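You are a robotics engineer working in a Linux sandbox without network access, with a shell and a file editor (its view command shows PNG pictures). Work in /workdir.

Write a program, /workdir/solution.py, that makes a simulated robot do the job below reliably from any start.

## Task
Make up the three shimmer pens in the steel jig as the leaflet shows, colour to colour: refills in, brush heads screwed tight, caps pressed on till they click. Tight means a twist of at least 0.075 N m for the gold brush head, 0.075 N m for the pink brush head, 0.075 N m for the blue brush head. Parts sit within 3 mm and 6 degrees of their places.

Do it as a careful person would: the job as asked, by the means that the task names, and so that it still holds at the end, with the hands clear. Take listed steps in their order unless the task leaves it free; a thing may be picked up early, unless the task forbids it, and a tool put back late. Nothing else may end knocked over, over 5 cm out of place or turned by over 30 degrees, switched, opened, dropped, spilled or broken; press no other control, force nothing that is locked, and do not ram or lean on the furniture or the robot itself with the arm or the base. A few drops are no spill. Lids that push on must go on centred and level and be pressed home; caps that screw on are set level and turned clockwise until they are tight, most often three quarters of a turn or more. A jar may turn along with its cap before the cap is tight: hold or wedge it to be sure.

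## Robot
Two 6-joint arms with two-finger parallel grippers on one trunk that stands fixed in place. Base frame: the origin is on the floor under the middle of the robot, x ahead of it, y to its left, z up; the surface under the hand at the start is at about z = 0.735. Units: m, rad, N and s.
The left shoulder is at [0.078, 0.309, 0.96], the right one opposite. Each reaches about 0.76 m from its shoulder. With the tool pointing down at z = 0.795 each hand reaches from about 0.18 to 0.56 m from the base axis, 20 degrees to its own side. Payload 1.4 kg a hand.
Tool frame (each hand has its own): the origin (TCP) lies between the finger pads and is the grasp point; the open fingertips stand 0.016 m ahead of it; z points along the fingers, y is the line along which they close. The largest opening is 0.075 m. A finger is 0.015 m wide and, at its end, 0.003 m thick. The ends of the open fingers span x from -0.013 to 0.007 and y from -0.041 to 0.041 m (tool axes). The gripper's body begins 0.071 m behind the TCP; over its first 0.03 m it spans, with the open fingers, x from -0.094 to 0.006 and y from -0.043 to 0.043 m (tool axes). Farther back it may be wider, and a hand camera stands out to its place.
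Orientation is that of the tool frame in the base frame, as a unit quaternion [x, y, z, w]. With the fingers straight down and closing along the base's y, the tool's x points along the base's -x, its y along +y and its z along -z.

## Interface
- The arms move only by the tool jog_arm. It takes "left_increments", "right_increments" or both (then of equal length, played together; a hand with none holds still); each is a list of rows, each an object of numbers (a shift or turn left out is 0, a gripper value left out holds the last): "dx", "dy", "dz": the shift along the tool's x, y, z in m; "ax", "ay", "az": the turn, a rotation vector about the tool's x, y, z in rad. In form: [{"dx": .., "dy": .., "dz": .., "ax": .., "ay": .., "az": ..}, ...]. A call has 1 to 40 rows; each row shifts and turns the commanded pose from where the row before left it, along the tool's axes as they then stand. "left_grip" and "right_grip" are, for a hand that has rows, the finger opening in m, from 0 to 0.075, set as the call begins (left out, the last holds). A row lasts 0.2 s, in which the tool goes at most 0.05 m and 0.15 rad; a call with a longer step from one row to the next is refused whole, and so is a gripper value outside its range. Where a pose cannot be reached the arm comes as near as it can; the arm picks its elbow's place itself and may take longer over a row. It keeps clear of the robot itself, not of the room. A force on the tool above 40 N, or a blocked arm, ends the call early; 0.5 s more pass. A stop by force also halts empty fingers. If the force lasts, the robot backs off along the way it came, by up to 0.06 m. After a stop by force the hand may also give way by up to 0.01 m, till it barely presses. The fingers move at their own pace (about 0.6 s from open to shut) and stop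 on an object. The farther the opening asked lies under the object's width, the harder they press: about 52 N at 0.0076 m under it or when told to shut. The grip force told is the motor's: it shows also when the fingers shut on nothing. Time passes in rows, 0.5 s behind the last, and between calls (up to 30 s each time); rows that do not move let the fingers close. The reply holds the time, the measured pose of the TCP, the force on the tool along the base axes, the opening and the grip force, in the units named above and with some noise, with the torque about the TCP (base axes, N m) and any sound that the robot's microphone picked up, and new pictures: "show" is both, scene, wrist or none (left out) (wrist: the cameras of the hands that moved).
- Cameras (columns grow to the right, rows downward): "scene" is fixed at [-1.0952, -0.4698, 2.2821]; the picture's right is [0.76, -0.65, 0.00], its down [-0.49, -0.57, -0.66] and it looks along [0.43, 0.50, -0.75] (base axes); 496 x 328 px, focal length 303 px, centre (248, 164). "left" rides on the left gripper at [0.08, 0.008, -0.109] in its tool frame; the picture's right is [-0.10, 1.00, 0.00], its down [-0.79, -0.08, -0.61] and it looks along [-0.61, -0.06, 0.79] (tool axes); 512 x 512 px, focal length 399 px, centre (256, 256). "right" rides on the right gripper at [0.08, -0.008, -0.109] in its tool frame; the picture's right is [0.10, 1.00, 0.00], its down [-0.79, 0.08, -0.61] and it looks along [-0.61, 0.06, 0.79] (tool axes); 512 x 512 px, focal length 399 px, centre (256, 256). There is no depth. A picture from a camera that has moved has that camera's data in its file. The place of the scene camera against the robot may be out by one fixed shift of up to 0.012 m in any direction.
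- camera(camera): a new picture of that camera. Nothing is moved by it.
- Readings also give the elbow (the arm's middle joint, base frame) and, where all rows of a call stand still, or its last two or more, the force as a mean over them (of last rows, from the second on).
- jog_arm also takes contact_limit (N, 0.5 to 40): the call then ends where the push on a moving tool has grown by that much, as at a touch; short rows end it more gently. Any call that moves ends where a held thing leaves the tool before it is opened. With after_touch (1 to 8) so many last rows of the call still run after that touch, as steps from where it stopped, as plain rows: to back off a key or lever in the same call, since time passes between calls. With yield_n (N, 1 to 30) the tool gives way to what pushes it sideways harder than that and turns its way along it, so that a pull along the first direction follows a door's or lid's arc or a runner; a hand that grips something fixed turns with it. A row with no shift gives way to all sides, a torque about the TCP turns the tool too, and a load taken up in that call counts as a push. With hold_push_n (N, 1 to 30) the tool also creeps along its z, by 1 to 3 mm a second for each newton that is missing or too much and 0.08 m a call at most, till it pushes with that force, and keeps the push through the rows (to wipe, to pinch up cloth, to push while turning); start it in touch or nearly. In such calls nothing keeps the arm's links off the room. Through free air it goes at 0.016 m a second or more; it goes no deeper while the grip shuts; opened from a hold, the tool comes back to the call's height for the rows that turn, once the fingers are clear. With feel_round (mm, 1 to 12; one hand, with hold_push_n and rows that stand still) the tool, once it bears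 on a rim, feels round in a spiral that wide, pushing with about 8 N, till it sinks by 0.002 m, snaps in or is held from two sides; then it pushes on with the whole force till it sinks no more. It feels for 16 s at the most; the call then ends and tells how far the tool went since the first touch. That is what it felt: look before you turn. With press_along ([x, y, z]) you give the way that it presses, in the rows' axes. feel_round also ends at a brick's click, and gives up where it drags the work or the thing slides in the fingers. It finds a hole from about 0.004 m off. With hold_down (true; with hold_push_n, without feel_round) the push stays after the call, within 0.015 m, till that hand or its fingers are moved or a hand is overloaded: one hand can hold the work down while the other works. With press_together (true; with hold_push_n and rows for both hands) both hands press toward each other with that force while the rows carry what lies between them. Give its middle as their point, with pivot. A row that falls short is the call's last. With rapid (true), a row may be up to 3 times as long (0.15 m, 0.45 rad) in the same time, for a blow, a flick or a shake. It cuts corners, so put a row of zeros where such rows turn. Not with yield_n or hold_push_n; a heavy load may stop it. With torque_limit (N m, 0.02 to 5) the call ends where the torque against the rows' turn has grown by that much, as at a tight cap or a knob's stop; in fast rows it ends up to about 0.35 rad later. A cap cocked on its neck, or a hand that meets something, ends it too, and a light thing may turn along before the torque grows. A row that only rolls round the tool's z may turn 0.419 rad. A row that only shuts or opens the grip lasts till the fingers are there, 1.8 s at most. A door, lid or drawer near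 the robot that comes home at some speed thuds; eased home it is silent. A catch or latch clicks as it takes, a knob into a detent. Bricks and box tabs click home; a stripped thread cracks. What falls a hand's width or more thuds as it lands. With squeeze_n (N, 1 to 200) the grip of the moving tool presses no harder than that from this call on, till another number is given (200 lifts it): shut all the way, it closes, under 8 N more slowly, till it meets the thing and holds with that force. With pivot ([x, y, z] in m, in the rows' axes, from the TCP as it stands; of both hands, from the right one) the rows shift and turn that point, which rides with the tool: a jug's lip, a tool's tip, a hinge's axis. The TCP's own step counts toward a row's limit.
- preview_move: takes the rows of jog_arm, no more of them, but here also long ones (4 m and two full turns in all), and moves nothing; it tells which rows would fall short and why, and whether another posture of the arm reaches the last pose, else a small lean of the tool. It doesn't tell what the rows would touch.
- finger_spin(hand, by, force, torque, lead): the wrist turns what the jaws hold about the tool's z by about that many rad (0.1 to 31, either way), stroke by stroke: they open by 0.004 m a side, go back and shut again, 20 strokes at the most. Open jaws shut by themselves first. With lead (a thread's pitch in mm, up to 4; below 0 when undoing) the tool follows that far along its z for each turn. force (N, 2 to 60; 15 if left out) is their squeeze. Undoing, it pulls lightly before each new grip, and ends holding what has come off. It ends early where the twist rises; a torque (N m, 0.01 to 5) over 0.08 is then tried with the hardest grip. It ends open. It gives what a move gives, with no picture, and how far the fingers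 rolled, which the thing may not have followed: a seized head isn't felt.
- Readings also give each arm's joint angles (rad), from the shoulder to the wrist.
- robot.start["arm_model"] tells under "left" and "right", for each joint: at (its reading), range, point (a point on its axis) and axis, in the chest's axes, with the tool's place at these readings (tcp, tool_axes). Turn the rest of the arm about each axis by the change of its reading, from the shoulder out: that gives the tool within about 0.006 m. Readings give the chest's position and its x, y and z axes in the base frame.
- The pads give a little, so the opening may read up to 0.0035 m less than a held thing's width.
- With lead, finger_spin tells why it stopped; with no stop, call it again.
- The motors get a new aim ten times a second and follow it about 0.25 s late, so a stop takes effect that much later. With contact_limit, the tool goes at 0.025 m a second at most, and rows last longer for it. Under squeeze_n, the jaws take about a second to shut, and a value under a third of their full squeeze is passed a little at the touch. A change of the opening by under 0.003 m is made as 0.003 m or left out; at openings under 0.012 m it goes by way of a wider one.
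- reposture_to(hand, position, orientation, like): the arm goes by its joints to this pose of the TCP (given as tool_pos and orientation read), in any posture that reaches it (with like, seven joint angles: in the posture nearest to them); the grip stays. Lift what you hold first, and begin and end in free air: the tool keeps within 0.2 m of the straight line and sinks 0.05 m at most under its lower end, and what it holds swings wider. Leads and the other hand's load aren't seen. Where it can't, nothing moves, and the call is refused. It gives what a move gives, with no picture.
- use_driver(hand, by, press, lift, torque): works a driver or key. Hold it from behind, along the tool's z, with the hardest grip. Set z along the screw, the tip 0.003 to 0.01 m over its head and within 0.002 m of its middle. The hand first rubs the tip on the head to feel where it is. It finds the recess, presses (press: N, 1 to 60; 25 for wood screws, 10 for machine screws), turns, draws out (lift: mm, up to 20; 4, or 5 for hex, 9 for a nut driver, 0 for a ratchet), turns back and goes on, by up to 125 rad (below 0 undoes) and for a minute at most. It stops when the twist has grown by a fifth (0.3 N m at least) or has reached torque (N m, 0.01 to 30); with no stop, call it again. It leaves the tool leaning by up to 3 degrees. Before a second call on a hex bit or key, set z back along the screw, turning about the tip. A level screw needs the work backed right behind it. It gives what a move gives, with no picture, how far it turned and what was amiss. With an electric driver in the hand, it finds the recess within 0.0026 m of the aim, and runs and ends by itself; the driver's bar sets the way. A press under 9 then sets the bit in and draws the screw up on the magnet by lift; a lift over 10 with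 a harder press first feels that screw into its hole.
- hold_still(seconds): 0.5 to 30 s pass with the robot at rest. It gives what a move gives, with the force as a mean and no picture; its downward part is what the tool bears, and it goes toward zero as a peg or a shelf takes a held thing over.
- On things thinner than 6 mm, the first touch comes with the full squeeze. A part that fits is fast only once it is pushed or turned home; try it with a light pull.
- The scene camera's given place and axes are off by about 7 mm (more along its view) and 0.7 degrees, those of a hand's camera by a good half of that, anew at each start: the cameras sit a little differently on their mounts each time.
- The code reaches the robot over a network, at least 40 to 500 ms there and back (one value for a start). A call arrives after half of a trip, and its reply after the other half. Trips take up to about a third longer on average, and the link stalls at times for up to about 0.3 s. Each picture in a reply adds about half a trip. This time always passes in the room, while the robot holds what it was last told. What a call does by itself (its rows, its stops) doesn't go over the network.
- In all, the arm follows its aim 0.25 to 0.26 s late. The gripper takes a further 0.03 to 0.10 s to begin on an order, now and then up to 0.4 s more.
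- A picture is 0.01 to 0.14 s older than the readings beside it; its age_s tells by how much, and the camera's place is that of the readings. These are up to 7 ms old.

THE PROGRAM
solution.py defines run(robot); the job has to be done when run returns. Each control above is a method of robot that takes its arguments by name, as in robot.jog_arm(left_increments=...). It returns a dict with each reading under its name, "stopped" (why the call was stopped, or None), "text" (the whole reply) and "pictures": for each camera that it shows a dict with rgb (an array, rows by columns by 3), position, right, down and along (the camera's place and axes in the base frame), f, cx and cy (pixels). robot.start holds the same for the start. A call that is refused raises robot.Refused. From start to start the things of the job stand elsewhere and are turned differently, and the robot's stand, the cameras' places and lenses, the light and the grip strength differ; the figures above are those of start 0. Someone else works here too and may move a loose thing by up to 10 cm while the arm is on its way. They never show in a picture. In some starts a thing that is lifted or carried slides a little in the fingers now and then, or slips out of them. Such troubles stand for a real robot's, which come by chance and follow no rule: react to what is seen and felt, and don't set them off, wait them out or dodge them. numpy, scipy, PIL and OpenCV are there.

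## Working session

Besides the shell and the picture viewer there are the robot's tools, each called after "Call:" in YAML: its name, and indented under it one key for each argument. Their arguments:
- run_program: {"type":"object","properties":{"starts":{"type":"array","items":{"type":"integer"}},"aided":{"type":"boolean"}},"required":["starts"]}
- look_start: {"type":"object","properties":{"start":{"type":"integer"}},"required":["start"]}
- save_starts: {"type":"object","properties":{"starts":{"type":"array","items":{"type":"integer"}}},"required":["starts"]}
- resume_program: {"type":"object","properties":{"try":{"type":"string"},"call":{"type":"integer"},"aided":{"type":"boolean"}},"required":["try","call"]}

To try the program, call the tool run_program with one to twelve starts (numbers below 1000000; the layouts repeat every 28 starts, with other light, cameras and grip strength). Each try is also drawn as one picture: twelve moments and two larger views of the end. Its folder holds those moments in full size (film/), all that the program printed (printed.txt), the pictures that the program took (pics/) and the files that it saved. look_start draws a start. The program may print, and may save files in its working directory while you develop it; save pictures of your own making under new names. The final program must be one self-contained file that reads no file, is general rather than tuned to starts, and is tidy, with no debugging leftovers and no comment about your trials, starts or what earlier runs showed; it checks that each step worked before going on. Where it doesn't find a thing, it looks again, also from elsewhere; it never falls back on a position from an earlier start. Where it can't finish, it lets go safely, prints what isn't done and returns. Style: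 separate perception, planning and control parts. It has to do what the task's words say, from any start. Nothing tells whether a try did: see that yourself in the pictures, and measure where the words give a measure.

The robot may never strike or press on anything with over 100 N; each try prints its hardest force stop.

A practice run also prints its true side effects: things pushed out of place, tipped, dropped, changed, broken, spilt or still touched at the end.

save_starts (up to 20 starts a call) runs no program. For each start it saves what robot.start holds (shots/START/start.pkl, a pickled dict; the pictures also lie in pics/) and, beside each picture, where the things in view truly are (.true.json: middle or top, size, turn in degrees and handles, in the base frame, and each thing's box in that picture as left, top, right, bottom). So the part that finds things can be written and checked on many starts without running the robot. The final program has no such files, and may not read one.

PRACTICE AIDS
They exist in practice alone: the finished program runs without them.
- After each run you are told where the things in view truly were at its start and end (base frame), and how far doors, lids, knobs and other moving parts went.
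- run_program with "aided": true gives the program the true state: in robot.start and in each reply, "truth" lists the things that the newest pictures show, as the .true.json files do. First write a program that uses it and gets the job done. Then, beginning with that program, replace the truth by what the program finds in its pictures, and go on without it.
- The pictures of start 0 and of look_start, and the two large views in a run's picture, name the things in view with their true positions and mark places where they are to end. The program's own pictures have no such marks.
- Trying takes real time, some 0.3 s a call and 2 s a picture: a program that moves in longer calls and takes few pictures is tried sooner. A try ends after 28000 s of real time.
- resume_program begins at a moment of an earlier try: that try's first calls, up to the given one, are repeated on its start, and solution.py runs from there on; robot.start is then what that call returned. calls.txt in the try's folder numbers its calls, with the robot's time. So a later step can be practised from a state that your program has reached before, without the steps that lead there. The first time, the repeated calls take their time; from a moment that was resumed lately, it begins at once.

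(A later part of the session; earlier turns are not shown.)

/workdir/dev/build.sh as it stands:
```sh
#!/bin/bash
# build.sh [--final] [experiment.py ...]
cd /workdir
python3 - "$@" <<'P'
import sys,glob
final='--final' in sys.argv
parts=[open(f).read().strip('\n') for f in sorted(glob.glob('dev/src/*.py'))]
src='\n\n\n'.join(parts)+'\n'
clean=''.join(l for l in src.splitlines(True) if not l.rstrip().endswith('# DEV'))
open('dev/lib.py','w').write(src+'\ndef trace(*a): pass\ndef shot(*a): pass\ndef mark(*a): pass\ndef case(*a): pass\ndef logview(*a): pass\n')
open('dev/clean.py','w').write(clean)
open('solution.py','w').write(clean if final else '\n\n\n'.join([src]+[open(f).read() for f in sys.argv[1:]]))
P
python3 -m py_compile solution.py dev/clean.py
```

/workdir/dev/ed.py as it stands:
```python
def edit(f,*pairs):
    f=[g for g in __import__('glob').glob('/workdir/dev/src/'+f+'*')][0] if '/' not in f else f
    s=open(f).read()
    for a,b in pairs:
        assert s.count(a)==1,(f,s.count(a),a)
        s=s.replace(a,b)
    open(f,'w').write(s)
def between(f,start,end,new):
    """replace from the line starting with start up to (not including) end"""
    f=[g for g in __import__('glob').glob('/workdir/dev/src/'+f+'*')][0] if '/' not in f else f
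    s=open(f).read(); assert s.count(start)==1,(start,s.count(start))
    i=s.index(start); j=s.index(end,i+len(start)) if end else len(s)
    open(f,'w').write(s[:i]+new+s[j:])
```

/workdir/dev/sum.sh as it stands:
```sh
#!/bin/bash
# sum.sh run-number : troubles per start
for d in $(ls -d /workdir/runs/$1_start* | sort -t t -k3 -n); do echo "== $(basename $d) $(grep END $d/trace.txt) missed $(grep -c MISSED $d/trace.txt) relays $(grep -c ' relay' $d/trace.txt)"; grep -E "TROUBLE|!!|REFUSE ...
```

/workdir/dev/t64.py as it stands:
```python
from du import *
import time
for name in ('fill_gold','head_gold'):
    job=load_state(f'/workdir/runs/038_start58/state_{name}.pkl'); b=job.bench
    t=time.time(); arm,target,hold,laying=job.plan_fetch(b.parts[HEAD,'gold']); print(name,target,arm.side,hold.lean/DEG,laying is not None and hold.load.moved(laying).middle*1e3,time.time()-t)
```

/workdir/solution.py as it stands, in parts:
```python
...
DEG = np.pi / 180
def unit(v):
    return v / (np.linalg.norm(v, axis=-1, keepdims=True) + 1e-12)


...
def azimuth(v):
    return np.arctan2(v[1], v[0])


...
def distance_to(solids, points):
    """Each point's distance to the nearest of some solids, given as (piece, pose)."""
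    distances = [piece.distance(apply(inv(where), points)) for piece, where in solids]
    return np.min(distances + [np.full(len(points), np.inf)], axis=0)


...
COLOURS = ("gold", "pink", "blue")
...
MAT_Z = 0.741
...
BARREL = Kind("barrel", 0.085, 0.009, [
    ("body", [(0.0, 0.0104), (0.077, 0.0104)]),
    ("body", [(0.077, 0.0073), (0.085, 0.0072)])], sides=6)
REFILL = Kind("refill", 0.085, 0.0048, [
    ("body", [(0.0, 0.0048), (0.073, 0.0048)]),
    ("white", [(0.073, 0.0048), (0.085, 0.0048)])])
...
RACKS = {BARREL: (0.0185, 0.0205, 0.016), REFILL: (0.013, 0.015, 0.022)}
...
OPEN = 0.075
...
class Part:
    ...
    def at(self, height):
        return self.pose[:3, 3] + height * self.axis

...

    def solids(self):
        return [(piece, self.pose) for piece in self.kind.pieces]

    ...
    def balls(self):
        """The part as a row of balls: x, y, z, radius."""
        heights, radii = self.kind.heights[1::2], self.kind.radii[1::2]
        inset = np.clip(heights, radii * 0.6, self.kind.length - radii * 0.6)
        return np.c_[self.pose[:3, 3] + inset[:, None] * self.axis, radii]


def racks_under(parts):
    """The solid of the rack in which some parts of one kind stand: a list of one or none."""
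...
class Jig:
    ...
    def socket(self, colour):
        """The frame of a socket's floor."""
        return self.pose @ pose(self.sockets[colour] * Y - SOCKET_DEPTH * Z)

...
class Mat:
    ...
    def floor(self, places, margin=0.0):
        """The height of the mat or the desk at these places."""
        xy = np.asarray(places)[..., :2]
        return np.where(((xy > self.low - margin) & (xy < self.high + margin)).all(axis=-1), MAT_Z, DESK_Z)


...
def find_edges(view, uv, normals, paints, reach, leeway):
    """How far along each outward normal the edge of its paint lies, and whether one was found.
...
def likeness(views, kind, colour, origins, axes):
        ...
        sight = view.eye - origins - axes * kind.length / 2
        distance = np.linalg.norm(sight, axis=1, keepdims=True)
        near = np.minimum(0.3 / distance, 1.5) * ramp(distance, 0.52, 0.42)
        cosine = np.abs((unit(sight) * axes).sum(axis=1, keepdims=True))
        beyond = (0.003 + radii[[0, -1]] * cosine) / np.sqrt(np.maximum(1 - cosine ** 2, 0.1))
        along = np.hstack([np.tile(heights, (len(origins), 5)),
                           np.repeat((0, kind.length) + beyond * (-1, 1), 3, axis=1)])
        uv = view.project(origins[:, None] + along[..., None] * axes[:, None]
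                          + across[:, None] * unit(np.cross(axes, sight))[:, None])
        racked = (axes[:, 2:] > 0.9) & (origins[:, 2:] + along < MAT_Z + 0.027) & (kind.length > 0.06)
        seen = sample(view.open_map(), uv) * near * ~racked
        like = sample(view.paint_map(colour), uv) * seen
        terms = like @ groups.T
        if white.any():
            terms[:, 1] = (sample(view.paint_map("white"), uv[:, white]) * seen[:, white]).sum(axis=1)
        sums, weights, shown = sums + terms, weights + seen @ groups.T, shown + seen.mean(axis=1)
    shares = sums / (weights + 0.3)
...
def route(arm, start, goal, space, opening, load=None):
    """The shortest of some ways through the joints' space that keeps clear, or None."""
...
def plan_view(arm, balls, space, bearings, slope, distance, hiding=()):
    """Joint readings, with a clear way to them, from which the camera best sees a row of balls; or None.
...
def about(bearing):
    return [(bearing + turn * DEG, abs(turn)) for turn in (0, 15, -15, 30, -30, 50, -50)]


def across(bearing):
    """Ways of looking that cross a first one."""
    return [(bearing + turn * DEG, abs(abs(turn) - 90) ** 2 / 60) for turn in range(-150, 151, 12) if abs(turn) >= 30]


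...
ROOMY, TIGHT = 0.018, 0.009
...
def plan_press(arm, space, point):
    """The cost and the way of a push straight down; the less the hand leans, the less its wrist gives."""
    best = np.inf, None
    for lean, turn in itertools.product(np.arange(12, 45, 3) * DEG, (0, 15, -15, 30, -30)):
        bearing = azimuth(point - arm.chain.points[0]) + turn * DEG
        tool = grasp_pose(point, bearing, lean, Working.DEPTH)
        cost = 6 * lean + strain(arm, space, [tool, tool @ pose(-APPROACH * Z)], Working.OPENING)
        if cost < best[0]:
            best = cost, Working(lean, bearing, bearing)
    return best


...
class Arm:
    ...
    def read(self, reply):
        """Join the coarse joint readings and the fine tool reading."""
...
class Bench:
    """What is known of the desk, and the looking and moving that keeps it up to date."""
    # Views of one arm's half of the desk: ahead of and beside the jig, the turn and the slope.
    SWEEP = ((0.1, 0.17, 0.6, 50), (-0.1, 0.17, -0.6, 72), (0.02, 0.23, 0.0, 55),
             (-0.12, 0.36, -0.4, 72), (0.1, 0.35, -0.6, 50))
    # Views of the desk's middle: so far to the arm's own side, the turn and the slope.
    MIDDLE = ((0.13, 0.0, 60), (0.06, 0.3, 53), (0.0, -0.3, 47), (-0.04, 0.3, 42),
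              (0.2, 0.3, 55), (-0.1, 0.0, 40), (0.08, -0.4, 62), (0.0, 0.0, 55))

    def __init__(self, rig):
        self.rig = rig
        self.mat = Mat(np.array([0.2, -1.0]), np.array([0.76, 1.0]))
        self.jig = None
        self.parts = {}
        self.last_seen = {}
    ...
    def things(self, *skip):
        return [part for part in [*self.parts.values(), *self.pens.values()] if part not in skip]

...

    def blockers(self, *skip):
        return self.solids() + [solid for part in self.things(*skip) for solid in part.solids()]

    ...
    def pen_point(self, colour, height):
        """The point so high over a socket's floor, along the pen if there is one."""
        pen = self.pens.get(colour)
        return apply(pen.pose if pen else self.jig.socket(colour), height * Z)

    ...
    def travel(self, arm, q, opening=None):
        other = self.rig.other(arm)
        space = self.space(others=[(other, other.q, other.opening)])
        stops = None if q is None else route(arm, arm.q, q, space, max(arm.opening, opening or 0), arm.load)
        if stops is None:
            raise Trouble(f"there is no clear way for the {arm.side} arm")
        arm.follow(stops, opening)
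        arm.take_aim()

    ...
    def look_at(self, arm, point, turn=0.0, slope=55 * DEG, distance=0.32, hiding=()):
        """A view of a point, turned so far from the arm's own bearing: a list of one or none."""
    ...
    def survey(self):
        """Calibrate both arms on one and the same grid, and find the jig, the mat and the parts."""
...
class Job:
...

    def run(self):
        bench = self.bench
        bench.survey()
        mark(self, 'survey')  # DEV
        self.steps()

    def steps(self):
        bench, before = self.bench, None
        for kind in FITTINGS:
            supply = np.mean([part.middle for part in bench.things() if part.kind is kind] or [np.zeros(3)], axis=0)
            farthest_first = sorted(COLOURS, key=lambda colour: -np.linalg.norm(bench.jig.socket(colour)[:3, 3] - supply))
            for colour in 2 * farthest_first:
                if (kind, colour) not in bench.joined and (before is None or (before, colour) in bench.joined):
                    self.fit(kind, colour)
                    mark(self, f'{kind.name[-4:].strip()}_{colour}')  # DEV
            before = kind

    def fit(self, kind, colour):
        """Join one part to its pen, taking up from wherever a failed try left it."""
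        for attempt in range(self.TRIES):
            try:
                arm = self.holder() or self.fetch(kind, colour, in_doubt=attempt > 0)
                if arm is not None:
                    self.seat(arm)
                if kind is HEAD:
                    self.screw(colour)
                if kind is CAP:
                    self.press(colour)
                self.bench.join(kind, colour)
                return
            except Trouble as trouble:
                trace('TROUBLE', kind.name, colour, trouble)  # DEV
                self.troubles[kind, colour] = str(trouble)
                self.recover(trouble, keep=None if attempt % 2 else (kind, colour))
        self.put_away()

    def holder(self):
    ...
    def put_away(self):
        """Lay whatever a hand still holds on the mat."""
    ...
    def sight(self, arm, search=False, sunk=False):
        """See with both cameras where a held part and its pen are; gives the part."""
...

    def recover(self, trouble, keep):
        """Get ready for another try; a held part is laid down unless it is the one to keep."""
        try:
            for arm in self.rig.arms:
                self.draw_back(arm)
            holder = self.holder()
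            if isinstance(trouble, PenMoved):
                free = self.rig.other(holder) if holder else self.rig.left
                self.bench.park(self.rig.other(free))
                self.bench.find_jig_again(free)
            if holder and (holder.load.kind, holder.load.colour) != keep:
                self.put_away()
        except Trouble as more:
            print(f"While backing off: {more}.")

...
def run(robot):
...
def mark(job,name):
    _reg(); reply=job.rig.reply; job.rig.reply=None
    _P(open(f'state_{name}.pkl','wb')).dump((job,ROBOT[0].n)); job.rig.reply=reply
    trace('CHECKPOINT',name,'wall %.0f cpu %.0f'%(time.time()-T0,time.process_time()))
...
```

```bash
cd /workdir/dev && cat > /tmp/ed1.py <<'E'
from ed import *
edit('09',
("""        \"\"\"Join one part to its pen, taking up from wherever a failed try left it.\"\"\"
        for attempt in range(self.TRIES):
            try:
                arm = self.holder() or""","""        \"\"\"Join one part to its pen, taking up from wherever a failed try left it; every other try takes it anew.\"\"\"
        for attempt in range(self.TRIES):
            try:
                arm = self.holder()
                if arm and (attempt % 2 == 0 or (arm.load.kind, arm.load.colour) != (kind, colour)):
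                    self.put_away()
                arm = self.holder() or"""),
("""                self.recover(trouble, keep=None if attempt % 2 else (kind, colour))
        self.put_away()
""","""                self.recover(trouble)
"""),
("""    def recover(self, trouble, keep):
        \"\"\"Get ready for another try; a held part is laid down unless it is the one to keep.\"\"\"
""","""    def recover(self, trouble):
        \"\"\"Get ready for another try.\"\"\"
"""),
("""            holder = self.holder()
            if isinstance(trouble, PenMoved):
                free =""","""            if isinstance(trouble, PenMoved):
                holder = self.holder()
                free ="""),
("""            if holder and (holder.load.kind, holder.load.colour) != keep:
                self.put_away()
""",""))
E
PYTHONPATH=. python3 /tmp/ed1.py && ./build.sh --final && cd .. && awk 'length>120{print FILENAME":"FNR": "length}' solution.py | wc -l; awk 'length>120{print FNR": "$0}' solution.py; cat > dev/unused.py <<'E'
import ast,re,collections
src=open('/workdir/solution.py').read(); t=ast.parse(src)
use=collections.Counter(n.id if isinstance(n,ast.Name) else n.attr for n in ast.walk(t) if isinstance(n,(ast.Name,ast.Attribute)) and isinstance(n.ctx,ast.Load))
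for n in ast.walk(t):
    if isinstance(n,(ast.FunctionDef,ast.ClassDef)) and not use[n.name] and not n.name.startswith('__'): print('def',n.name)
    if isinstance(n,ast.Attribute) and isinstance(n.ctx,ast.Store) and not use[n.attr]: print('attr',n.attr,n.lineno)
    if isinstance(n,(ast.Import,ast.ImportFrom)):
        for a in n.names:
            if not use[a.asname or a.name]: print('import',a.name)
    if isinstance(n,ast.FunctionDef):
        loads={m.id for m in ast.walk(n) if isinstance(m,ast.Name) and isinstance(m.ctx,ast.Load)}
        for m in ast.walk(n):
            if isinstance(m,ast.Name) and isinstance(m.ctx,ast.Store) and m.id not in loads and m.id!='_': print('local',n.name,m.id)
        for a in n.args.args:
            if a.arg not in loads and a.arg!='self': print('arg',n.name,a.arg)
for n in t.body+[b for c in t.body if isinstance(c,ast.ClassDef) for b in c.body]:
    if isinstance(n,(ast.Assign,ast.AnnAssign)):
        for m in ast.walk(n):
            if isinstance(m,ast.Name) and isinstance(m.ctx,ast.Store) and not use[m.id] and m.id!='_': print('const',m.id)
print([l for l in src.split('\n') if re.search(r'trace|shot\(|case\(|mark\(|DEV|note_|open\(',l)])
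E
python3 dev/unused.py
```

```text
14
852:     spread = block_diag(spread if spread.ndim == 2 else np.diag(spread ** 2), np.diag(np.tile([0.12, zoom], len(views)) ** 2))
869:             gap, found = find_edges(view, uv + normals * (swell @ (bold, size))[:, None], normals, paints, reach, leeway)
989:     across = np.r_[-0.6 * radii, 0 * radii, 0.6 * radii, -radii - 0.003, radii + 0.003, np.tile([-0.5, 0, 0.5], 2) * kind.radius]
1174:         grounded = (propped or abs(part.bottom - mat.floor(part.middle)) < 0.008) and distance_to(blockers, balls[:, :3]).min() > 0
1761:         """Bring a point of the tool to its place, as far as the readings tell: by slides while they help, then by nudges."""
1926:         q = plan_view(arm, balls, self.space(others=[(other, other.q, other.opening)]), about(bearing), slope, distance, hiding)
1950:         self.travel(eye, plan_view(eye, balls, space, across(azimuth(tools[0][:3, 1]) - np.pi / 2), 30 * DEG, 0.22, hiding), OPEN)
1958:             self.travel(arm, plan_view(arm, np.array([(0.52, y * side, MAT_Z, 0.0)]), self.space(), about(-0.3 * side), slope * DEG, 0.33))
1973:             views += [view for view in self.look_at(arm, np.array([0.52, y * side, MAT_Z]), turn * side, slope * DEG) if view.on_grid]
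2017:         self.racks = [rack for kind in RACKS for rack in racks_under([part for part in self.things() if part.kind is kind])]
2138:             farthest_first = sorted(COLOURS, key=lambda colour: -np.linalg.norm(bench.jig.socket(colour)[:3, 3] - supply))
2212:         for target, spare, give in ([(part, ROOMY, 0.003), (part, TIGHT, 0.003)] + [(other, TIGHT, 0.003) for other in beside]
2380:             miss = self.sight(arm, sunk=arm.load.kind in (BARREL, REFILL)).at(0) - self.bench.pen_point(arm.load.colour, mouth)
2393:         cost, way, arm = min(((*plan(arm, space, part.at(height)), arm) for arm in self.rig.arms), key=lambda option: option[0])
local come_round cost
['    doubt = np.sqrt(np.trace(np.linalg.inv(information)[:3, :3]))']
```

```bash
cd /workdir/dev && cat > /tmp/ed1.py <<'E'
from ed import *
edit('04',
("""    spread = block_diag(spread if spread.ndim == 2 else np.diag(spread ** 2), np.diag(np.tile([0.12, zoom], len(views)) ** 2))
""","""    spread = block_diag(spread if spread.ndim == 2 else np.diag(spread ** 2),
                        np.diag(np.tile([0.12, zoom], len(views)) ** 2))
"""),
("""            gap, found = find_edges(view, uv + normals * (swell @ (bold, size))[:, None], normals, paints, reach, leeway)
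""","""            swollen = uv + normals * (swell @ (bold, size))[:, None]
            gap, found = find_edges(view, swollen, normals, paints, reach, leeway)
"""),
("""    across = np.r_[-0.6 * radii, 0 * radii, 0.6 * radii, -radii - 0.003, radii + 0.003, np.tile([-0.5, 0, 0.5], 2) * kind.radius]
    inside = np.arange(len(across)) < 3 * count
""","""    sideways = np.r_[-0.6 * radii, 0 * radii, 0.6 * radii, -radii - 0.003, radii + 0.003,
                     np.tile([-0.5, 0, 0.5], 2) * kind.radius]
    inside = np.arange(len(sideways)) < 3 * count
"""),
("+ across[:, None] * unit(np.cross(axes, sight))","+ sideways[:, None] * unit(np.cross(axes, sight))"),
("""        grounded = (propped or abs(part.bottom - mat.floor(part.middle)) < 0.008) and distance_to(blockers, balls[:, :3]).min() > 0
""","""        grounded = ((propped or abs(part.bottom - mat.floor(part.middle)) < 0.008)
                    and distance_to(blockers, balls[:, :3]).min() > 0)
"""))
edit('07',
('''"""Bring a point of the tool to its place, as far as the readings tell: by slides while they help, then by nudges."""''',
 '''"""Bring a point of the tool to its place by the readings: by slides while they help, then by nudges."""'''))
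edit('08',
("""    def blockers(self, *skip):
""","""    def space_for(self, arm):
        other = self.rig.other(arm)
        return self.space(others=[(other, other.q, other.opening)])

    def blockers(self, *skip):
"""),
("""        other = self.rig.other(arm)
        space = self.space(others=[(other, other.q, other.opening)])
        stops = None if q is None else route(arm, arm.q, q, space, max(arm.opening, opening or 0), arm.load)
""","""        widest = max(arm.opening, opening or 0)
        stops = None if q is None else route(arm, arm.q, q, self.space_for(arm), widest, arm.load)
"""),
("""        other = self.rig.other(arm)
        bearing = azimuth""","""        bearing = azimuth"""),
("self.space(others=[(other, other.q, other.opening)]), about(bearing)","self.space_for(arm), about(bearing)"),
("""        self.travel(eye, plan_view(eye, balls, space, across(azimuth(tools[0][:3, 1]) - np.pi / 2), 30 * DEG, 0.22, hiding), OPEN)
""","""        bearings = across(azimuth(tools[0][:3, 1]) - np.pi / 2)
        self.travel(eye, plan_view(eye, balls, space, bearings, 30 * DEG, 0.22, hiding), OPEN)
"""),
("""            self.travel(arm, plan_view(arm, np.array([(0.52, y * side, MAT_Z, 0.0)]), self.space(), about(-0.3 * side), slope * DEG, 0.33))
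""","""            ahead = np.array([(self.AHEAD, y * side, MAT_Z, 0.0)])
            self.travel(arm, plan_view(arm, ahead, self.space(), about(-0.3 * side), slope * DEG, 0.33))
"""),
("""            views += [view for view in self.look_at(arm, np.array([0.52, y * side, MAT_Z]), turn * side, slope * DEG) if view.on_grid]
""","""            ahead = np.array([self.AHEAD, y * side, MAT_Z])
            views += [view for view in self.look_at(arm, ahead, turn * side, slope * DEG) if view.on_grid]
"""),
("""    # Views of the desk's middle: so far to the arm's own side, the turn and the slope.
""","""    # Views of the desk's middle, so far ahead: how far to the arm's own side, the turn and the slope.
    AHEAD = 0.52
"""),
("""        self.racks = [rack for kind in RACKS for rack in racks_under([part for part in self.things() if part.kind is kind])]
""","""        self.racks = [rack for kind in RACKS for rack in racks_under(self.loose(kind))]
"""),
("""    def solids(self):
        leaflet""","""    def loose(self, kind):
        return [part for part in self.parts.values() if part.kind is kind]

    def solids(self):
        leaflet"""))
edit('09',
("""    def run(self):
        bench = self.bench
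        bench.survey()
        mark(self, 'survey')  # DEV
""","""    def run(self):
        self.bench.survey()
        mark(self, 'survey')  # DEV
"""),
("""    def steps(self):
        bench, before""","""    def steps(self):
        \"\"\"Each kind of part in turn, for the pen farthest from its supply first; one that fails gets another turn.\"\"\"
        bench, before"""),
("""            supply = np.mean([part.middle for part in bench.things() if part.kind is kind] or [np.zeros(3)], axis=0)
            farthest_first = sorted(COLOURS, key=lambda colour: -np.linalg.norm(bench.jig.socket(colour)[:3, 3] - supply))
            for colour in 2 * farthest_first:
""","""            supply = np.mean([part.middle for part in bench.loose(kind)] or [np.zeros(3)], axis=0)
            order = sorted(COLOURS, key=lambda colour: -np.linalg.norm(bench.pen_point(colour, 0.0) - supply))
            for colour in 2 * order:
"""),
("""        for target, spare, give in ([(part, ROOMY, 0.003), (part, TIGHT, 0.003)] + [(other, TIGHT, 0.003) for other in beside]
                                    + [(target, TIGHT, 0.009) for target in [part] + beside]):
""","""        tight = [(target, TIGHT, give) for give in (0.003, 0.009) for target in [part] + beside]
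        for target, spare, give in [(part, ROOMY, 0.003)] + tight:
"""),
("""            miss = self.sight(arm, sunk=arm.load.kind in (BARREL, REFILL)).at(0) - self.bench.pen_point(arm.load.colour, mouth)
""","""            part = self.sight(arm, sunk=arm.load.kind in (BARREL, REFILL))
            miss = part.at(0) - self.bench.pen_point(part.colour, mouth)
"""),
("""        cost, way, arm = min(((*plan(arm, space, part.at(height)), arm) for arm in self.rig.arms), key=lambda option: option[0])
""","""        options = [(*plan(arm, space, part.at(height)), arm) for arm in self.rig.arms]
        _, way, arm = min(options, key=lambda option: option[0])
"""))
E
PYTHONPATH=. python3 /tmp/ed1.py && ./build.sh --final && cd .. && awk 'length>120{print FNR": "$0}' solution.py; python3 dev/unused.py; cd dev; OMP_NUM_THREADS=1 python3 t64.py
```

```text
['    doubt = np.sqrt(np.trace(np.linalg.inv(information)[:3, :3]))']
fill_gold gold brush head right -77.35767632990739 [ 416.  -268.   752.4] 4.083015441894531
head_gold gold brush head right -80.33719614836855 [ 396.  -188.   752.4] 3.859149932861328
```

```bash
cd /workdir && cp -r dev/src dev/bak/src_041 && dev/build.sh dev/x0.py
```

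```text
(no output)
```

Call:
run_program:
  starts: [60,66,68,69,71,73,74,75,78,81,83,86]

```text
start 60: the program ran to its end; ended at 2361 s after 1339 calls; force stops 0; side effects: none; picture: runs/041_start60/film.png
truly, at the start (base frame, m): gold pen barrel middle [0.47, 0.25, 0.783], turned -90.0 degrees; pink pen barrel middle [0.47, 0.195, 0.783], turned -90.0 degrees; blue pen barrel middle [0.47, 0.305, 0.783], turned -90.0 degrees; gold brush head middle [0.354, -0.222, 0.743], turned 34.0 degrees; gold pen cap middle [0.541, -0.106, 0.751], turned 140.0 degrees; pink pen cap middle [0.65, -0.284, 0.752], turned -70.0 degrees; blue t-shirt middle [0.391, -0.706, 0.765], its own corners (two of the hem, then the upper outer ends) [[0.359, -0.718, 0.744], [0.385, -0.725, 0.736], [0.449, -0.793, 0.736], [0.364, -0.607, 0.737]], the middle of its top edge [0.435, -0.69, 0.737], 21% lying open
truly, at the end (base frame, m): blue pen barrel middle [0.505, -0.03, 0.791], turned -154.0 degrees; gold pen cap middle [0.505, 0.09, 0.87], turned -138.0 degrees; pink brush head middle [0.505, 0.03, 0.856], turned 91.0 degrees; pink pen cap middle [0.505, 0.03, 0.87], turned -165.0 degrees; blue brush head middle [0.505, -0.03, 0.856], turned -140.0 degrees; blue pen cap middle [0.505, -0.03, 0.87], turned 151.0 degrees; steel pen jig middle [0.505, 0.03, 0.756], turned -90.0 degrees; green project board middle [0.555, 0.03, 0.749], turned -90.0 degrees; blue t-shirt middle [0.391, -0.706, 0.765], its own corners (two of the hem, then the upper outer ends) [[0.359, -0.718, 0.744], [0.385, -0.725, 0.736], [0.449, -0.793, 0.736], [0.364, -0.607, 0.737]], the middle of its top edge [0.435, -0.69, 0.737], 21% lying open
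All three pens are made up: refills in, heads tight, caps clicked.

start 66: the program ran to its end; ended at 2206 s after 1340 calls; force stops 0; side effects: none; picture: runs/041_start66/film.png
truly, at the start (base frame, m): gold pen barrel middle [0.47, 0.1, 0.783], turned -90.0 degrees; gold shimmer refill middle [0.57, 0.045, 0.783], turned -90.0 degrees; pink pen barrel middle [0.47, 0.045, 0.783], turned -90.0 degrees; blue pen barrel middle [0.47, 0.155, 0.783], turned -90.0 degrees; blue shimmer refill middle [0.57, 0.1, 0.783], turned -90.0 degrees; gold brush head middle [0.343, -0.307, 0.743], turned 28.0 degrees; gold pen cap middle [0.619, -0.28, 0.752], turned -148.0 degrees; pink brush head middle [0.4, -0.252, 0.752], turned -127.0 degrees; pink pen cap middle [0.521, -0.289, 0.752], turned -22.0 degrees; blue brush head middle [0.463, -0.44, 0.752], turned -76.0 degrees; blue pen cap middle [0.662, -0.369, 0.752], turned 56.0 degrees; steel pen jig middle [0.505, -0.12, 0.756], turned -90.0 degrees; green project board middle [0.555, -0.12, 0.749], turned -90.0 degrees
truly, at the end (base frame, m): pink pen barrel middle [0.505, -0.12, 0.791], turned -153.0 degrees; blue pen barrel middle [0.505, -0.18, 0.791], turned -154.0 degrees; gold pen cap middle [0.506, -0.06, 0.87], turned -137.0 degrees; pink brush head middle [0.505, -0.12, 0.856], turned -149.0 degrees; pink pen cap middle [0.505, -0.12, 0.87], turned -173.0 degrees; blue brush head middle [0.505, -0.18, 0.856], turned -157.0 degrees; blue pen cap middle [0.505, -0.18, 0.87], turned -34.0 degrees; steel pen jig middle [0.505, -0.12, 0.756], turned -90.0 degrees; green project board middle [0.555, -0.12, 0.749], turned -90.0 degrees
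All three pens are made up: refills in, heads tight, caps clicked.

start 68: the program ran to its end; ended at 2306 s after 1340 calls; force stops 0; side effects: none; picture: runs/041_start68/film.png
truly, at the start (base frame, m): blue pen barrel middle [0.47, 0.205, 0.783], turned -90.0 degrees; blue shimmer refill middle [0.57, 0.15, 0.783], turned -90.0 degrees; gold brush head middle [0.45, -0.348, 0.751], turned 135.0 degrees; pink brush head middle [0.349, -0.163, 0.743], turned -19.0 degrees; blue brush head middle [0.547, -0.285, 0.752], turned 71.0 degrees; blue pen cap middle [0.642, -0.282, 0.752], turned 131.0 degrees; steel pen jig middle [0.505, -0.07, 0.756], turned -90.0 degrees; green project board middle [0.555, -0.07, 0.749], turned -90.0 degrees
truly, at the end (base frame, m): pink pen barrel middle [0.505, -0.07, 0.791], turned -151.0 degrees; blue pen barrel middle [0.505, -0.13, 0.791], turned -152.0 degrees; gold pen cap middle [0.505, -0.01, 0.87], turned -165.0 degrees; pink brush head middle [0.505, -0.07, 0.856], turned 73.0 degrees; pink pen cap middle [0.505, -0.07, 0.87], turned -105.0 degrees; blue brush head middle [0.505, -0.13, 0.856], turned -146.0 degrees; blue pen cap middle [0.505, -0.13, 0.87], turned -146.0 degrees; steel pen jig middle [0.505, -0.07, 0.756], turned -90.0 degrees; green project board middle [0.555, -0.07, 0.749], turned -90.0 degrees
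All three pens are made up: refills in, heads tight, caps clicked.

start 69: the program ran to its end; ended at 2312 s after 1438 calls; force stops 0; side effects: none; picture: runs/041_start69/film.png
truly, at the start (base frame, m): pink pen barrel middle [0.47, 0.245, 0.783], turned -90.0 degrees; pink shimmer refill middle [0.57, 0.355, 0.783], turned -90.0 degrees; gold brush head middle [0.324, -0.218, 0.743], turned -113.0 degrees; pink pen cap middle [0.583, -0.303, 0.746], turned -69.0 degrees; blue brush head middle [0.533, -0.286, 0.744], turned -137.0 degrees; blue pen cap middle [0.603, -0.039, 0.752], turned 13.0 degrees; blue t-shirt middle [0.391, -0.656, 0.765], its own corners (two of the hem, then the upper outer ends) [[0.359, -0.668, 0.744], [0.385, -0.675, 0.736], [0.449, -0.743, 0.736], [0.364, -0.557, 0.737]], the middle of its top edge [0.435, -0.64, 0.737], 21% lying open
truly, at the end (base frame, m): pink pen barrel middle [0.505, 0.08, 0.791], turned -92.0 degrees; blue pen barrel middle [0.505, 0.02, 0.791], turned -150.0 degrees; pink brush head middle [0.505, 0.08, 0.856], turned -163.0 degrees; pink pen cap middle [0.505, 0.08, 0.87], turned 7.0 degrees; blue brush head middle [0.505, 0.02, 0.856], turned -118.0 degrees; blue pen cap middle [0.505, 0.02, 0.87], turned -74.0 degrees; steel pen jig middle [0.505, 0.08, 0.756], turned -90.0 degrees; green project board middle [0.555, 0.08, 0.749], turned -90.0 degrees; blue t-shirt middle [0.391, -0.656, 0.765], its own corners (two of the hem, then the upper outer ends) [[0.359, -0.668, 0.744], [0.385, -0.675, 0.736], [0.449, -0.743, 0.736], [0.364, -0.557, 0.737]], the middle of its top edge [0.435, -0.64, 0.737], 21% lying open
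All three pens are made up: refills in, heads tight, caps clicked.

start 71: the program ran to its end; ended at 2400 s after 1657 calls; force stops 0; side effects: none; picture: runs/041_start71/film.png
truly, at the start (base frame, m): gold pen barrel middle [0.47, 0.3, 0.783], turned -90.0 degrees; gold shimmer refill middle [0.57, 0.245, 0.783], turned -90.0 degrees; pink pen barrel middle [0.47, 0.245, 0.783], turned -90.0 degrees; pink shimmer refill middle [0.57, 0.355, 0.783], turned -90.0 degrees; blue pen barrel middle [0.47, 0.355, 0.783], turned -90.0 degrees; gold brush head middle [0.522, -0.181, 0.752], turned -152.0 degrees; gold pen cap middle [0.507, -0.042, 0.752], turned 149.0 degrees; pink brush head middle [0.4, -0.076, 0.752], turned 178.0 degrees; blue brush head middle [0.419, -0.264, 0.752], turned -102.0 degrees; blue pen cap middle [0.631, -0.1, 0.752], turned 21.0 degrees; steel pen jig middle [0.505, 0.08, 0.756], turned -90.0 degrees; green project board middle [0.555, 0.08, 0.749], turned -90.0 degrees
truly, at the end (base frame, m): gold pen barrel middle [0.505, 0.14, 0.791], turned -90.0 degrees; pink pen barrel middle [0.505, 0.08, 0.791], turned -153.0 degrees; blue pen barrel middle [0.41, -0.286, 0.748], turned -94.0 degrees; gold brush head middle [0.505, 0.14, 0.856], turned -143.0 degrees; gold pen cap middle [0.505, 0.14, 0.87], turned -107.0 degrees; pink brush head middle [0.505, 0.08, 0.856], turned -138.0 degrees; pink pen cap middle [0.505, 0.08, 0.87], turned -162.0 degrees; blue brush head middle [0.414, -0.218, 0.754], turned -15.0 degrees; blue pen cap middle [0.632, -0.102, 0.752], turned -62.0 degrees; steel pen jig middle [0.505, 0.08, 0.756], turned -90.0 degrees; green project board middle [0.555, 0.08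, 0.749], turned -90.0 degrees; blue t-shirt middle [0.391, -0.656, 0.765], its own corners (two of the hem, then the upper outer ends) [[0.359, -0.668, 0.744], [0.385, -0.674, 0.736], [0.449, -0.743, 0.736], [0.364, -0.557, 0.737]], the middle of its top edge [0.435, -0.64, 0.737], 21% lying open
Not done: the blue brush head (the place of the blue pen is not as it was).
Not done: the blue cap (not reached).

start 73: the program ran to its end; ended at 2272 s after 1331 calls; force stops 0; side effects: none; picture: runs/041_start73/film.png
truly, at the start (base frame, m): gold pen barrel middle [0.47, 0.2, 0.783], turned -90.0 degrees; pink pen barrel middle [0.47, 0.145, 0.783], turned -90.0 degrees; blue pen barrel middle [0.47, 0.255, 0.783], turned -90.0 degrees; gold brush head middle [0.556, -0.314, 0.752], turned -81.0 degrees; gold pen cap middle [0.591, -0.289, 0.752], turned -117.0 degrees; pink brush head middle [0.5, -0.177, 0.752], turned -151.0 degrees; pink pen cap middle [0.546, -0.145, 0.752], turned 139.0 degrees; blue brush head middle [0.496, -0.247, 0.752], turned 135.0 degrees; blue pen cap middle [0.589, -0.378, 0.746], turned -6.0 degrees; blue t-shirt middle [0.391, -0.756, 0.765], its own corners (two of the hem, then the upper outer ends) [[0.359, -0.768, 0.744], [0.385, -0.775, 0.736], [0.449, -0.843, 0.736], [0.364, -0.657, 0.737]], the middle of its top edge [0.435, -0.74, 0.737], 21% lying open
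truly, at the end (base frame, m): blue pen barrel middle [0.505, -0.08, 0.791], turned -153.0 degrees; gold pen cap middle [0.505, 0.04, 0.87], turned -136.0 degrees; pink brush head middle [0.505, -0.02, 0.856], turned -139.0 degrees; pink pen cap middle [0.505, -0.02, 0.87], turned -133.0 degrees; blue brush head middle [0.505, -0.08, 0.856], turned -169.0 degrees; blue pen cap middle [0.505, -0.08, 0.87], turned -164.0 degrees; steel pen jig middle [0.505, -0.02, 0.756], turned -90.0 degrees; green project board middle [0.555, -0.02, 0.749], turned -90.0 degrees
All three pens are made up: refills in, heads tight, caps clicked.

start 74: the program ran to its end; ended at 2389 s after 1384 calls; force stops 0; side effects: none; picture: runs/041_start74/film.png
truly, at the start (base frame, m): gold pen barrel middle [0.47, 0.3, 0.783], turned -90.0 degrees; pink pen barrel middle [0.47, 0.245, 0.783], turned -90.0 degrees; pink shimmer refill middle [0.57, 0.355, 0.783], turned -90.0 degrees; blue pen barrel middle [0.47, 0.355, 0.783], turned -90.0 degrees; gold pen cap middle [0.649, -0.035, 0.752], turned 98.0 degrees; pink pen cap middle [0.612, -0.057, 0.752], turned 89.0 degrees; blue brush head middle [0.423, -0.17, 0.752], turned -136.0 degrees; blue t-shirt middle [0.391, -0.656, 0.765], its own corners (two of the hem, then the upper outer ends) [[0.359, -0.668, 0.744], [0.385, -0.674, 0.736], [0.449, -0.743, 0.736], [0.364, -0.557, 0.737]], the middle of its top edge [0.435, -0.64, 0.737], 21% lying open
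truly, at the end (base frame, m): pink pen barrel middle [0.505, 0.08, 0.791], turned -92.0 degrees; blue pen barrel middle [0.505, 0.02, 0.791], turned -153.0 degrees; pink brush head middle [0.505, 0.08, 0.856], turned -112.0 degrees; pink pen cap middle [0.505, 0.08, 0.87], turned -70.0 degrees; blue brush head middle [0.505, 0.02, 0.856], turned -128.0 degrees; blue pen cap middle [0.505, 0.02, 0.87], turned -125.0 degrees; steel pen jig middle [0.505, 0.08, 0.756], turned -90.0 degrees; green project board middle [0.555, 0.08, 0.749], turned -90.0 degrees; blue t-shirt middle [0.391, -0.656, 0.765], its own corners (two of the hem, then the upper outer ends) [[0.359, -0.668, 0.744], [0.385, -0.674, 0.736], [0.449, -0.743, 0.736], [0.364, -0.557, 0.737]], the middle of its top edge [0.435, -0.64, 0.737], 21% lying open
All three pens are made up: refills in, heads tight, caps clicked.

start 75: the program ran to its end; ended at 1980 s after 1309 calls; force stops 0; side effects: none; picture: runs/041_start75/film.png
truly, at the start (base frame, m): gold pen barrel middle [0.47, 0.25, 0.783], turned -90.0 degrees; pink pen barrel middle [0.47, 0.195, 0.783], turned -90.0 degrees; blue pen barrel middle [0.47, 0.305, 0.783], turned -90.0 degrees; gold brush head middle [0.345, -0.232, 0.743], turned -8.0 degrees; gold pen cap middle [0.554, -0.091, 0.751], turned -169.0 degrees; pink brush head middle [0.4, -0.081, 0.752], turned 142.0 degrees; blue brush head middle [0.434, -0.178, 0.752], turned -104.0 degrees; blue pen cap middle [0.66, -0.227, 0.752], turned -73.0 degrees; steel pen jig middle [0.505, 0.03, 0.756], turned -90.0 degrees; green project board middle [0.555, 0.03, 0.749], turned -90.0 degrees
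truly, at the end (base frame, m): blue pen barrel middle [0.505, -0.03, 0.791], turned -155.0 degrees; gold pen cap middle [0.505, 0.09, 0.87], turned -133.0 degrees; pink brush head middle [0.505, 0.03, 0.856], turned -139.0 degrees; pink pen cap middle [0.505, 0.03, 0.87], turned -165.0 degrees; blue brush head middle [0.505, -0.03, 0.856], turned 159.0 degrees; blue pen cap middle [0.505, -0.03, 0.87], turned -130.0 degrees; steel pen jig middle [0.505, 0.03, 0.756], turned -90.0 degrees; green project board middle [0.555, 0.03, 0.749], turned -90.0 degrees; blue t-shirt middle [0.391, -0.706, 0.765], its own corners (two of the hem, then the upper outer ends) [[0.359, -0.718, 0.744], [0.385, -0.724, 0.736], [0.45, -0.793, 0.736], [0.364, -0.607, 0.737]], the middle of its top edge [0.435, -0.69, 0.737], 21% lying open
All three pens are made up: refills in, heads tight, caps clicked.

start 78: the program ran to its end; ended at 2351 s after 1485 calls; force stops 0; side effects: none; picture: runs/041_start78/film.png
truly, at the start (base frame, m): gold pen barrel middle [0.47, 0.15, 0.783], turned -90.0 degrees; gold shimmer refill middle [0.57, 0.095, 0.783], turned -90.0 degrees; pink pen barrel middle [0.47, 0.095, 0.783], turned -90.0 degrees; blue pen barrel middle [0.47, 0.205, 0.783], turned -90.0 degrees; gold brush head middle [0.465, -0.298, 0.752], turned 153.0 degrees; gold pen cap middle [0.643, -0.236, 0.752], turned -129.0 degrees; pink brush head middle [0.399, -0.224, 0.752], turned -62.0 degrees; pink pen cap middle [0.617, -0.313, 0.752], turned 79.0 degrees; blue brush head middle [0.38, -0.356, 0.743], turned -86.0 degrees; blue pen cap middle [0.56, -0.257, 0.752], turned -149.0 degrees; steel pen jig middle [0.505, -0.07, 0.756],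 turned -90.0 degrees; green project board middle [0.555, -0.07, 0.749], turned -90.0 degrees
truly, at the end (base frame, m): blue pen barrel middle [0.505, -0.13, 0.791], turned -153.0 degrees; gold pen cap middle [0.505, -0.01, 0.87], turned 168.0 degrees; pink brush head middle [0.505, -0.07, 0.856], turned -140.0 degrees; pink pen cap middle [0.505, -0.07, 0.87], turned -141.0 degrees; blue brush head middle [0.505, -0.13, 0.856], turned -169.0 degrees; blue pen cap middle [0.505, -0.13, 0.87], turned -173.0 degrees; steel pen jig middle [0.505, -0.07, 0.756], turned -90.0 degrees; green project board middle [0.555, -0.07, 0.749], turned -90.0 degrees
All three pens are made up: refills in, heads tight, caps clicked.

start 81: the program ran to its end; ended at 2302 s after 1346 calls; force stops 0; side effects: none; picture: runs/041_start81/film.png
truly, at the start (base frame, m): gold pen barrel middle [0.47, 0.3, 0.783], turned -90.0 degrees; gold shimmer refill middle [0.57, 0.245, 0.783], turned -90.0 degrees; pink pen barrel middle [0.47, 0.245, 0.783], turned -90.0 degrees; pink shimmer refill middle [0.57, 0.355, 0.783], turned -90.0 degrees; gold brush head middle [0.421, -0.22, 0.752], turned -164.0 degrees; gold pen cap middle [0.558, -0.054, 0.752], turned 60.0 degrees; pink brush head middle [0.44, -0.049, 0.752], turned -33.0 degrees; pink pen cap middle [0.636, -0.083, 0.752], turned 6.0 degrees; blue brush head middle [0.53, -0.255, 0.752], turned -118.0 degrees; blue pen cap middle [0.528, -0.101, 0.752], turned -23.0 degrees; steel pen jig middle [0.505, 0.08, 0.756], turned -90.0 degrees; green project board middle [0.555, 0.08, 0.749], turned -90.0 degrees
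truly, at the end (base frame, m): blue pen barrel middle [0.505, 0.02, 0.791], turned -154.0 degrees; pink brush head middle [0.505, 0.08, 0.856], turned -143.0 degrees; pink pen cap middle [0.505, 0.08, 0.87], turned -134.0 degrees; blue brush head middle [0.505, 0.02, 0.856], turned -133.0 degrees; blue pen cap middle [0.505, 0.02, 0.87], turned -155.0 degrees; steel pen jig middle [0.505, 0.08, 0.756], turned -90.0 degrees; green project board middle [0.555, 0.08, 0.749], turned -90.0 degrees; blue t-shirt middle [0.391, -0.656, 0.765], its own corners (two of the hem, then the upper outer ends) [[0.359, -0.668, 0.744], [0.385, -0.675, 0.736], [0.449, -0.743, 0.736], [0.364, -0.557, 0.737]], the middle of its top edge [0.435, -0.64, 0.737], 21% lying open
All three pens are made up: refills in, heads tight, caps clicked.

start 83: the program ran to its end; ended at 2127 s after 1295 calls; force stops 0; side effects: none; picture: runs/041_start83/film.png
truly, at the start (base frame, m): gold pen barrel middle [0.47, 0.2, 0.783], turned -90.0 degrees; pink pen barrel middle [0.47, 0.145, 0.783], turned -90.0 degrees; blue pen barrel middle [0.47, 0.255, 0.783], turned -90.0 degrees; blue shimmer refill middle [0.57, 0.2, 0.783], turned -90.0 degrees; gold brush head middle [0.335, -0.21, 0.743], turned 30.0 degrees; pink brush head middle [0.38, -0.16, 0.745], turned 153.0 degrees; pink pen cap middle [0.537, -0.185, 0.752], turned -46.0 degrees; blue brush head middle [0.437, -0.234, 0.752], turned 73.0 degrees; blue pen cap middle [0.644, -0.233, 0.752], turned 3.0 degrees; steel pen jig middle [0.505, -0.02, 0.756], turned -90.0 degrees; green project board middle [0.555, -0.02, 0.749], turned -90.0 degrees
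truly, at the end (base frame, m): blue pen barrel middle [0.505, -0.081, 0.791], turned -152.0 degrees; gold pen cap middle [0.505, 0.04, 0.87], turned -163.0 degrees; pink brush head middle [0.505, -0.021, 0.856], turned 163.0 degrees; pink pen cap middle [0.505, -0.021, 0.87], turned -163.0 degrees; blue brush head middle [0.505, -0.081, 0.856], turned -172.0 degrees; blue pen cap middle [0.505, -0.081, 0.87], turned -135.0 degrees; steel pen jig middle [0.505, -0.02, 0.756], turned -90.0 degrees; green project board middle [0.555, -0.02, 0.749], turned -90.0 degrees
All three pens are made up: refills in, heads tight, caps clicked.

start 86: the program ran to its end; ended at 2450 s after 1445 calls; force stops 0; side effects: none; picture: runs/041_start86/film.png
truly, at the start (base frame, m): gold pen barrel middle [0.47, 0.25, 0.783], turned -90.0 degrees; gold shimmer refill middle [0.57, 0.195, 0.783], turned -90.0 degrees; pink pen barrel middle [0.47, 0.195, 0.783], turned -90.0 degrees; pink shimmer refill middle [0.57, 0.305, 0.783], turned -90.0 degrees; blue pen barrel middle [0.47, 0.305, 0.783], turned -90.0 degrees; gold brush head middle [0.506, -0.302, 0.751], turned 129.0 degrees; gold pen cap middle [0.642, -0.221, 0.751], turned -121.0 degrees; pink brush head middle [0.34, -0.075, 0.743], turned -26.0 degrees; pink pen cap middle [0.634, -0.133, 0.752], turned -140.0 degrees; blue brush head middle [0.383, -0.222, 0.746], turned 69.0 degrees; blue pen cap middle [0.568, -0.321, 0.749], turned -26.0 degrees; steel pen jig middle [0.505, 0.03, 0.756], turned -90.0 degrees; green project board middle [0.555, 0.03, 0.749], turned -90.0 degrees
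truly, at the end (base frame, m): pink pen barrel middle [0.505, 0.03, 0.791], turned -92.0 degrees; blue pen barrel middle [0.505, -0.03, 0.791], turned -154.0 degrees; gold pen cap middle [0.505, 0.09, 0.87], turned -133.0 degrees; pink brush head middle [0.505, 0.03, 0.856], turned -56.0 degrees; pink pen cap middle [0.505, 0.03, 0.87], turned -133.0 degrees; blue brush head middle [0.505, -0.03, 0.856], turned 162.0 degrees; blue pen cap middle [0.505, -0.03, 0.87], turned -163.0 degrees; steel pen jig middle [0.505, 0.03, 0.756], turned -90.0 degrees; green project board middle [0.555, 0.03, 0.749], turned -90.0 degrees; blue t-shirt middle [0.391, -0.706, 0.765], its own corners (two of the hem, then the upper outer ends) [[0.359, -0.718, 0.744], [0.385, -0.725, 0.736], [0.449, -0.793, 0.736], [0.364, -0.607, 0.737]], the middle of its top edge [0.435, -0.69, 0.737], 21% lying open
All three pens are made up: refills in, heads tight, caps clicked.
```

```bash
cd /workdir; dev/sum.sh 041 | cut -c1-150; n=$(grep -m1 -n TROUBLE runs/041_start71/trace.txt | cut -d: -f1); sed -n "$((n-22)),$((n+14))p" runs/041_start71/trace.txt | cut -c1-200
```

```text
== 041_start60 1339 2360 END wall 1655 cpu 187 missed 1 relays 3
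== 041_start66 1340 2206 END wall 1598 cpu 185 missed 0 relays 6
   1179  cap blue the blue cap is no longer where it was
== 041_start68 1340 2306 END wall 1616 cpu 177 missed 1 relays 4
== 041_start69 1438 2312 END wall 1679 cpu 184 missed 0 relays 4
== 041_start71 1657 2400 END wall 1886 cpu 267 missed 0 relays 4
   432  refill gold the gold refill does not sit in its place
   945  brush head blue the blue brush head is not to be made out in the fingers x2
   1007  brush head blue the place of the blue pen is not as it was x8
== 041_start73 1331 2271 END wall 1634 cpu 185 missed 1 relays 5
== 041_start74 1384 2388 END wall 1688 cpu 187 missed 0 relays 6
== 041_start75 1309 1980 END wall 1511 cpu 179 missed 0 relays 3
== 041_start78 1485 2351 END wall 1691 cpu 190 missed 2 relays 4
   1143  cap gold the gold cap is no longer where it was
== 041_start81 1346 2302 END wall 1682 cpu 187 missed 2 relays 4
== 041_start83 1295 2127 END wall 1552 cpu 173 missed 0 relays 4
== 041_start86 1445 2450 END wall 1701 cpu 206 missed 0 relays 6
 375  480   lowered, over release by 41.9
 377  488   lowered, over release by -8.8
 382  492  rest ['0.79', '0.80/86 d0.18[-0.03  0.01 -0.03]', '0.87/93 d0.71[ 0.07 -0.33 -1.2 ]'] 0.82 36 [-0.67  0.23 -1.69] [0.01 0.   1.  ]
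 382  492 CHECKPOINT fill_pink wall 508 cpu 76
 382  492 direct gold refill left [575.23 234.73 783.19] [-0.  0.  1.] cost 0.35 lean 20 open 0.026 
 389  504  pre True support 0.72 presence 0.96 [ 0.24  0.01 -0.08  3.11 -1.34  0.01]
 391  508  slid [ 0.22 -4.45 -2.42  4.48 -3.04 -8.16]
 394  511  settled [-0.04  0.3  -0.47 27.31 -3.48  1.59]
 395  513  width 0.0088
 405  526   sight pen ['0.87', '0.86/83 d0.26[ 0.1  -0.04  0.07]', '0.91/93 d0.89[-0.25  0.41  1.16]'] part 0.85 176 [ 0.47  0.28  2.28  6.23 -8.03 21.91]
 415  537   sight pen ['0.79', '0.80/73 d0.22[ 0.07 -0.01  0.05]', '0.95/92 d0.88[-0.3  -0.03 -0.84]'] part 0.82 169 [-0.29 -0.62 -0.35 -9.72 11.48  0.19]
 415  537    gap [ 1.35  0.6   0.24 -0.   -0.39  0.  ] height 1.8
 418  538   sight pen ['0.77', '0.78/72 d0.22[ 0.06 -0.04  0.05]', '0.95/92 d0.91[-0.03 -0.16 -0.73]'] part 0.80 164 [ 0.22 -0.02 -0.26  1.75 -2.45 -0.03]
 418  538    gap [ 0.92  0.23  0.34 -0.   -0.    0.  ] height 1.7
 421  540   sight pen ['0.79', '0.80/74 d0.22[ 0.09 -0.05  0.07]', '0.97/95 d0.89[-0.19 -0.09 -0.8 ]'] part 0.82 168 [-0.11 -0.03  0.23 -1.97 -0.76  0.  ]
 421  540    gap [ 0.38 -0.08  0.05 -0.   -0.    0.  ] height 2.0
 425  543   sight pen ['0.80', '0.83/76 d0.21[ 0.11 -0.09  0.1 ]', '0.95/92 d0.85[-0.07 -0.17 -0.83]'] part 0.92 157 [-0.31 -0.01  0.   -0.46  5.42  0.1 ]
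 425  543    dipped [-0.81 -0.27 -5.03]
 425  543   lowered, over release by 43.1
 427  551   lowered, over release by -6.1
 432  555  perched 0.85 39 plain 0.72 31
 432  555  rest ['0.77', '0.80/86 d0.18[ 0.06 -0.02  0.06]', '0.91/96 d0.90[-0.16 -0.11 -0.81]'] 0.85 39 [-2.47  3.63 -1.62] [ 0.03 -0.04  1.  ]
 432  555 TROUBLE refill gold the gold refill does not sit in its place
 444  572  rest ['0.79', '0.78/85 d0.29[0.16 0.01 0.25]', '0.77/84 d0.15[ 0.2  -0.19  0.43]'] 0.85 39 [ 0.04  0.06 -1.23] [-0. -0.  1.]
 444  572 CHECKPOINT fill_gold wall 572 cpu 85
 455  585 options gold [[(0.84, [526.0, -189.0]), (0.44, [556.0, -172.0])], [(0.52, [543.0, -179.0]), (0.5, [532.0, -185.0])]]
 455  585 relay gold brush head right [ 525.74 -189.04  751.47] [-0.87 -0.49  0.01] cost 0.03 lean -77 open 0.040 [ 418.  -168.   752.4]
 459  594  pre True support 0.87 presence 0.84 [ 0.04  0.22 -0.01 -0.19  0.36  1.61]
 461  597  slid [ 0.06 -0.5  -2.17 -2.15 -4.01  3.2 ]
 461  597  settled [ 0.06 -0.5  -2.17 -2.15 -4.01  3.2 ]
 462  599  width 0.0204
 483  626 options gold [[(0.9, [418.0, -168.0]), (0.38, [424.0, -148.0])], [(0.56, [416.0, -162.0]), (0.52, [416.0, -156.0])]]
 483  626 direct gold brush head right [ 417.83 -168.04  751.16] [ 0.08 -1.    0.01] cost 0.00 lean 66 open 0.040 
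 487  632  pre True support 0.85 presence 0.79 [-0.32 -0.03  0.    0.12 -0.01  4.65]
 489  635  slid [-3.62  2.83 -4.25  0.68  6.09  5.65]
 492  638  settled [-0.59 -0.23 -1.45  0.31  6.55 -1.02]
 493  641  width 0.0204
```

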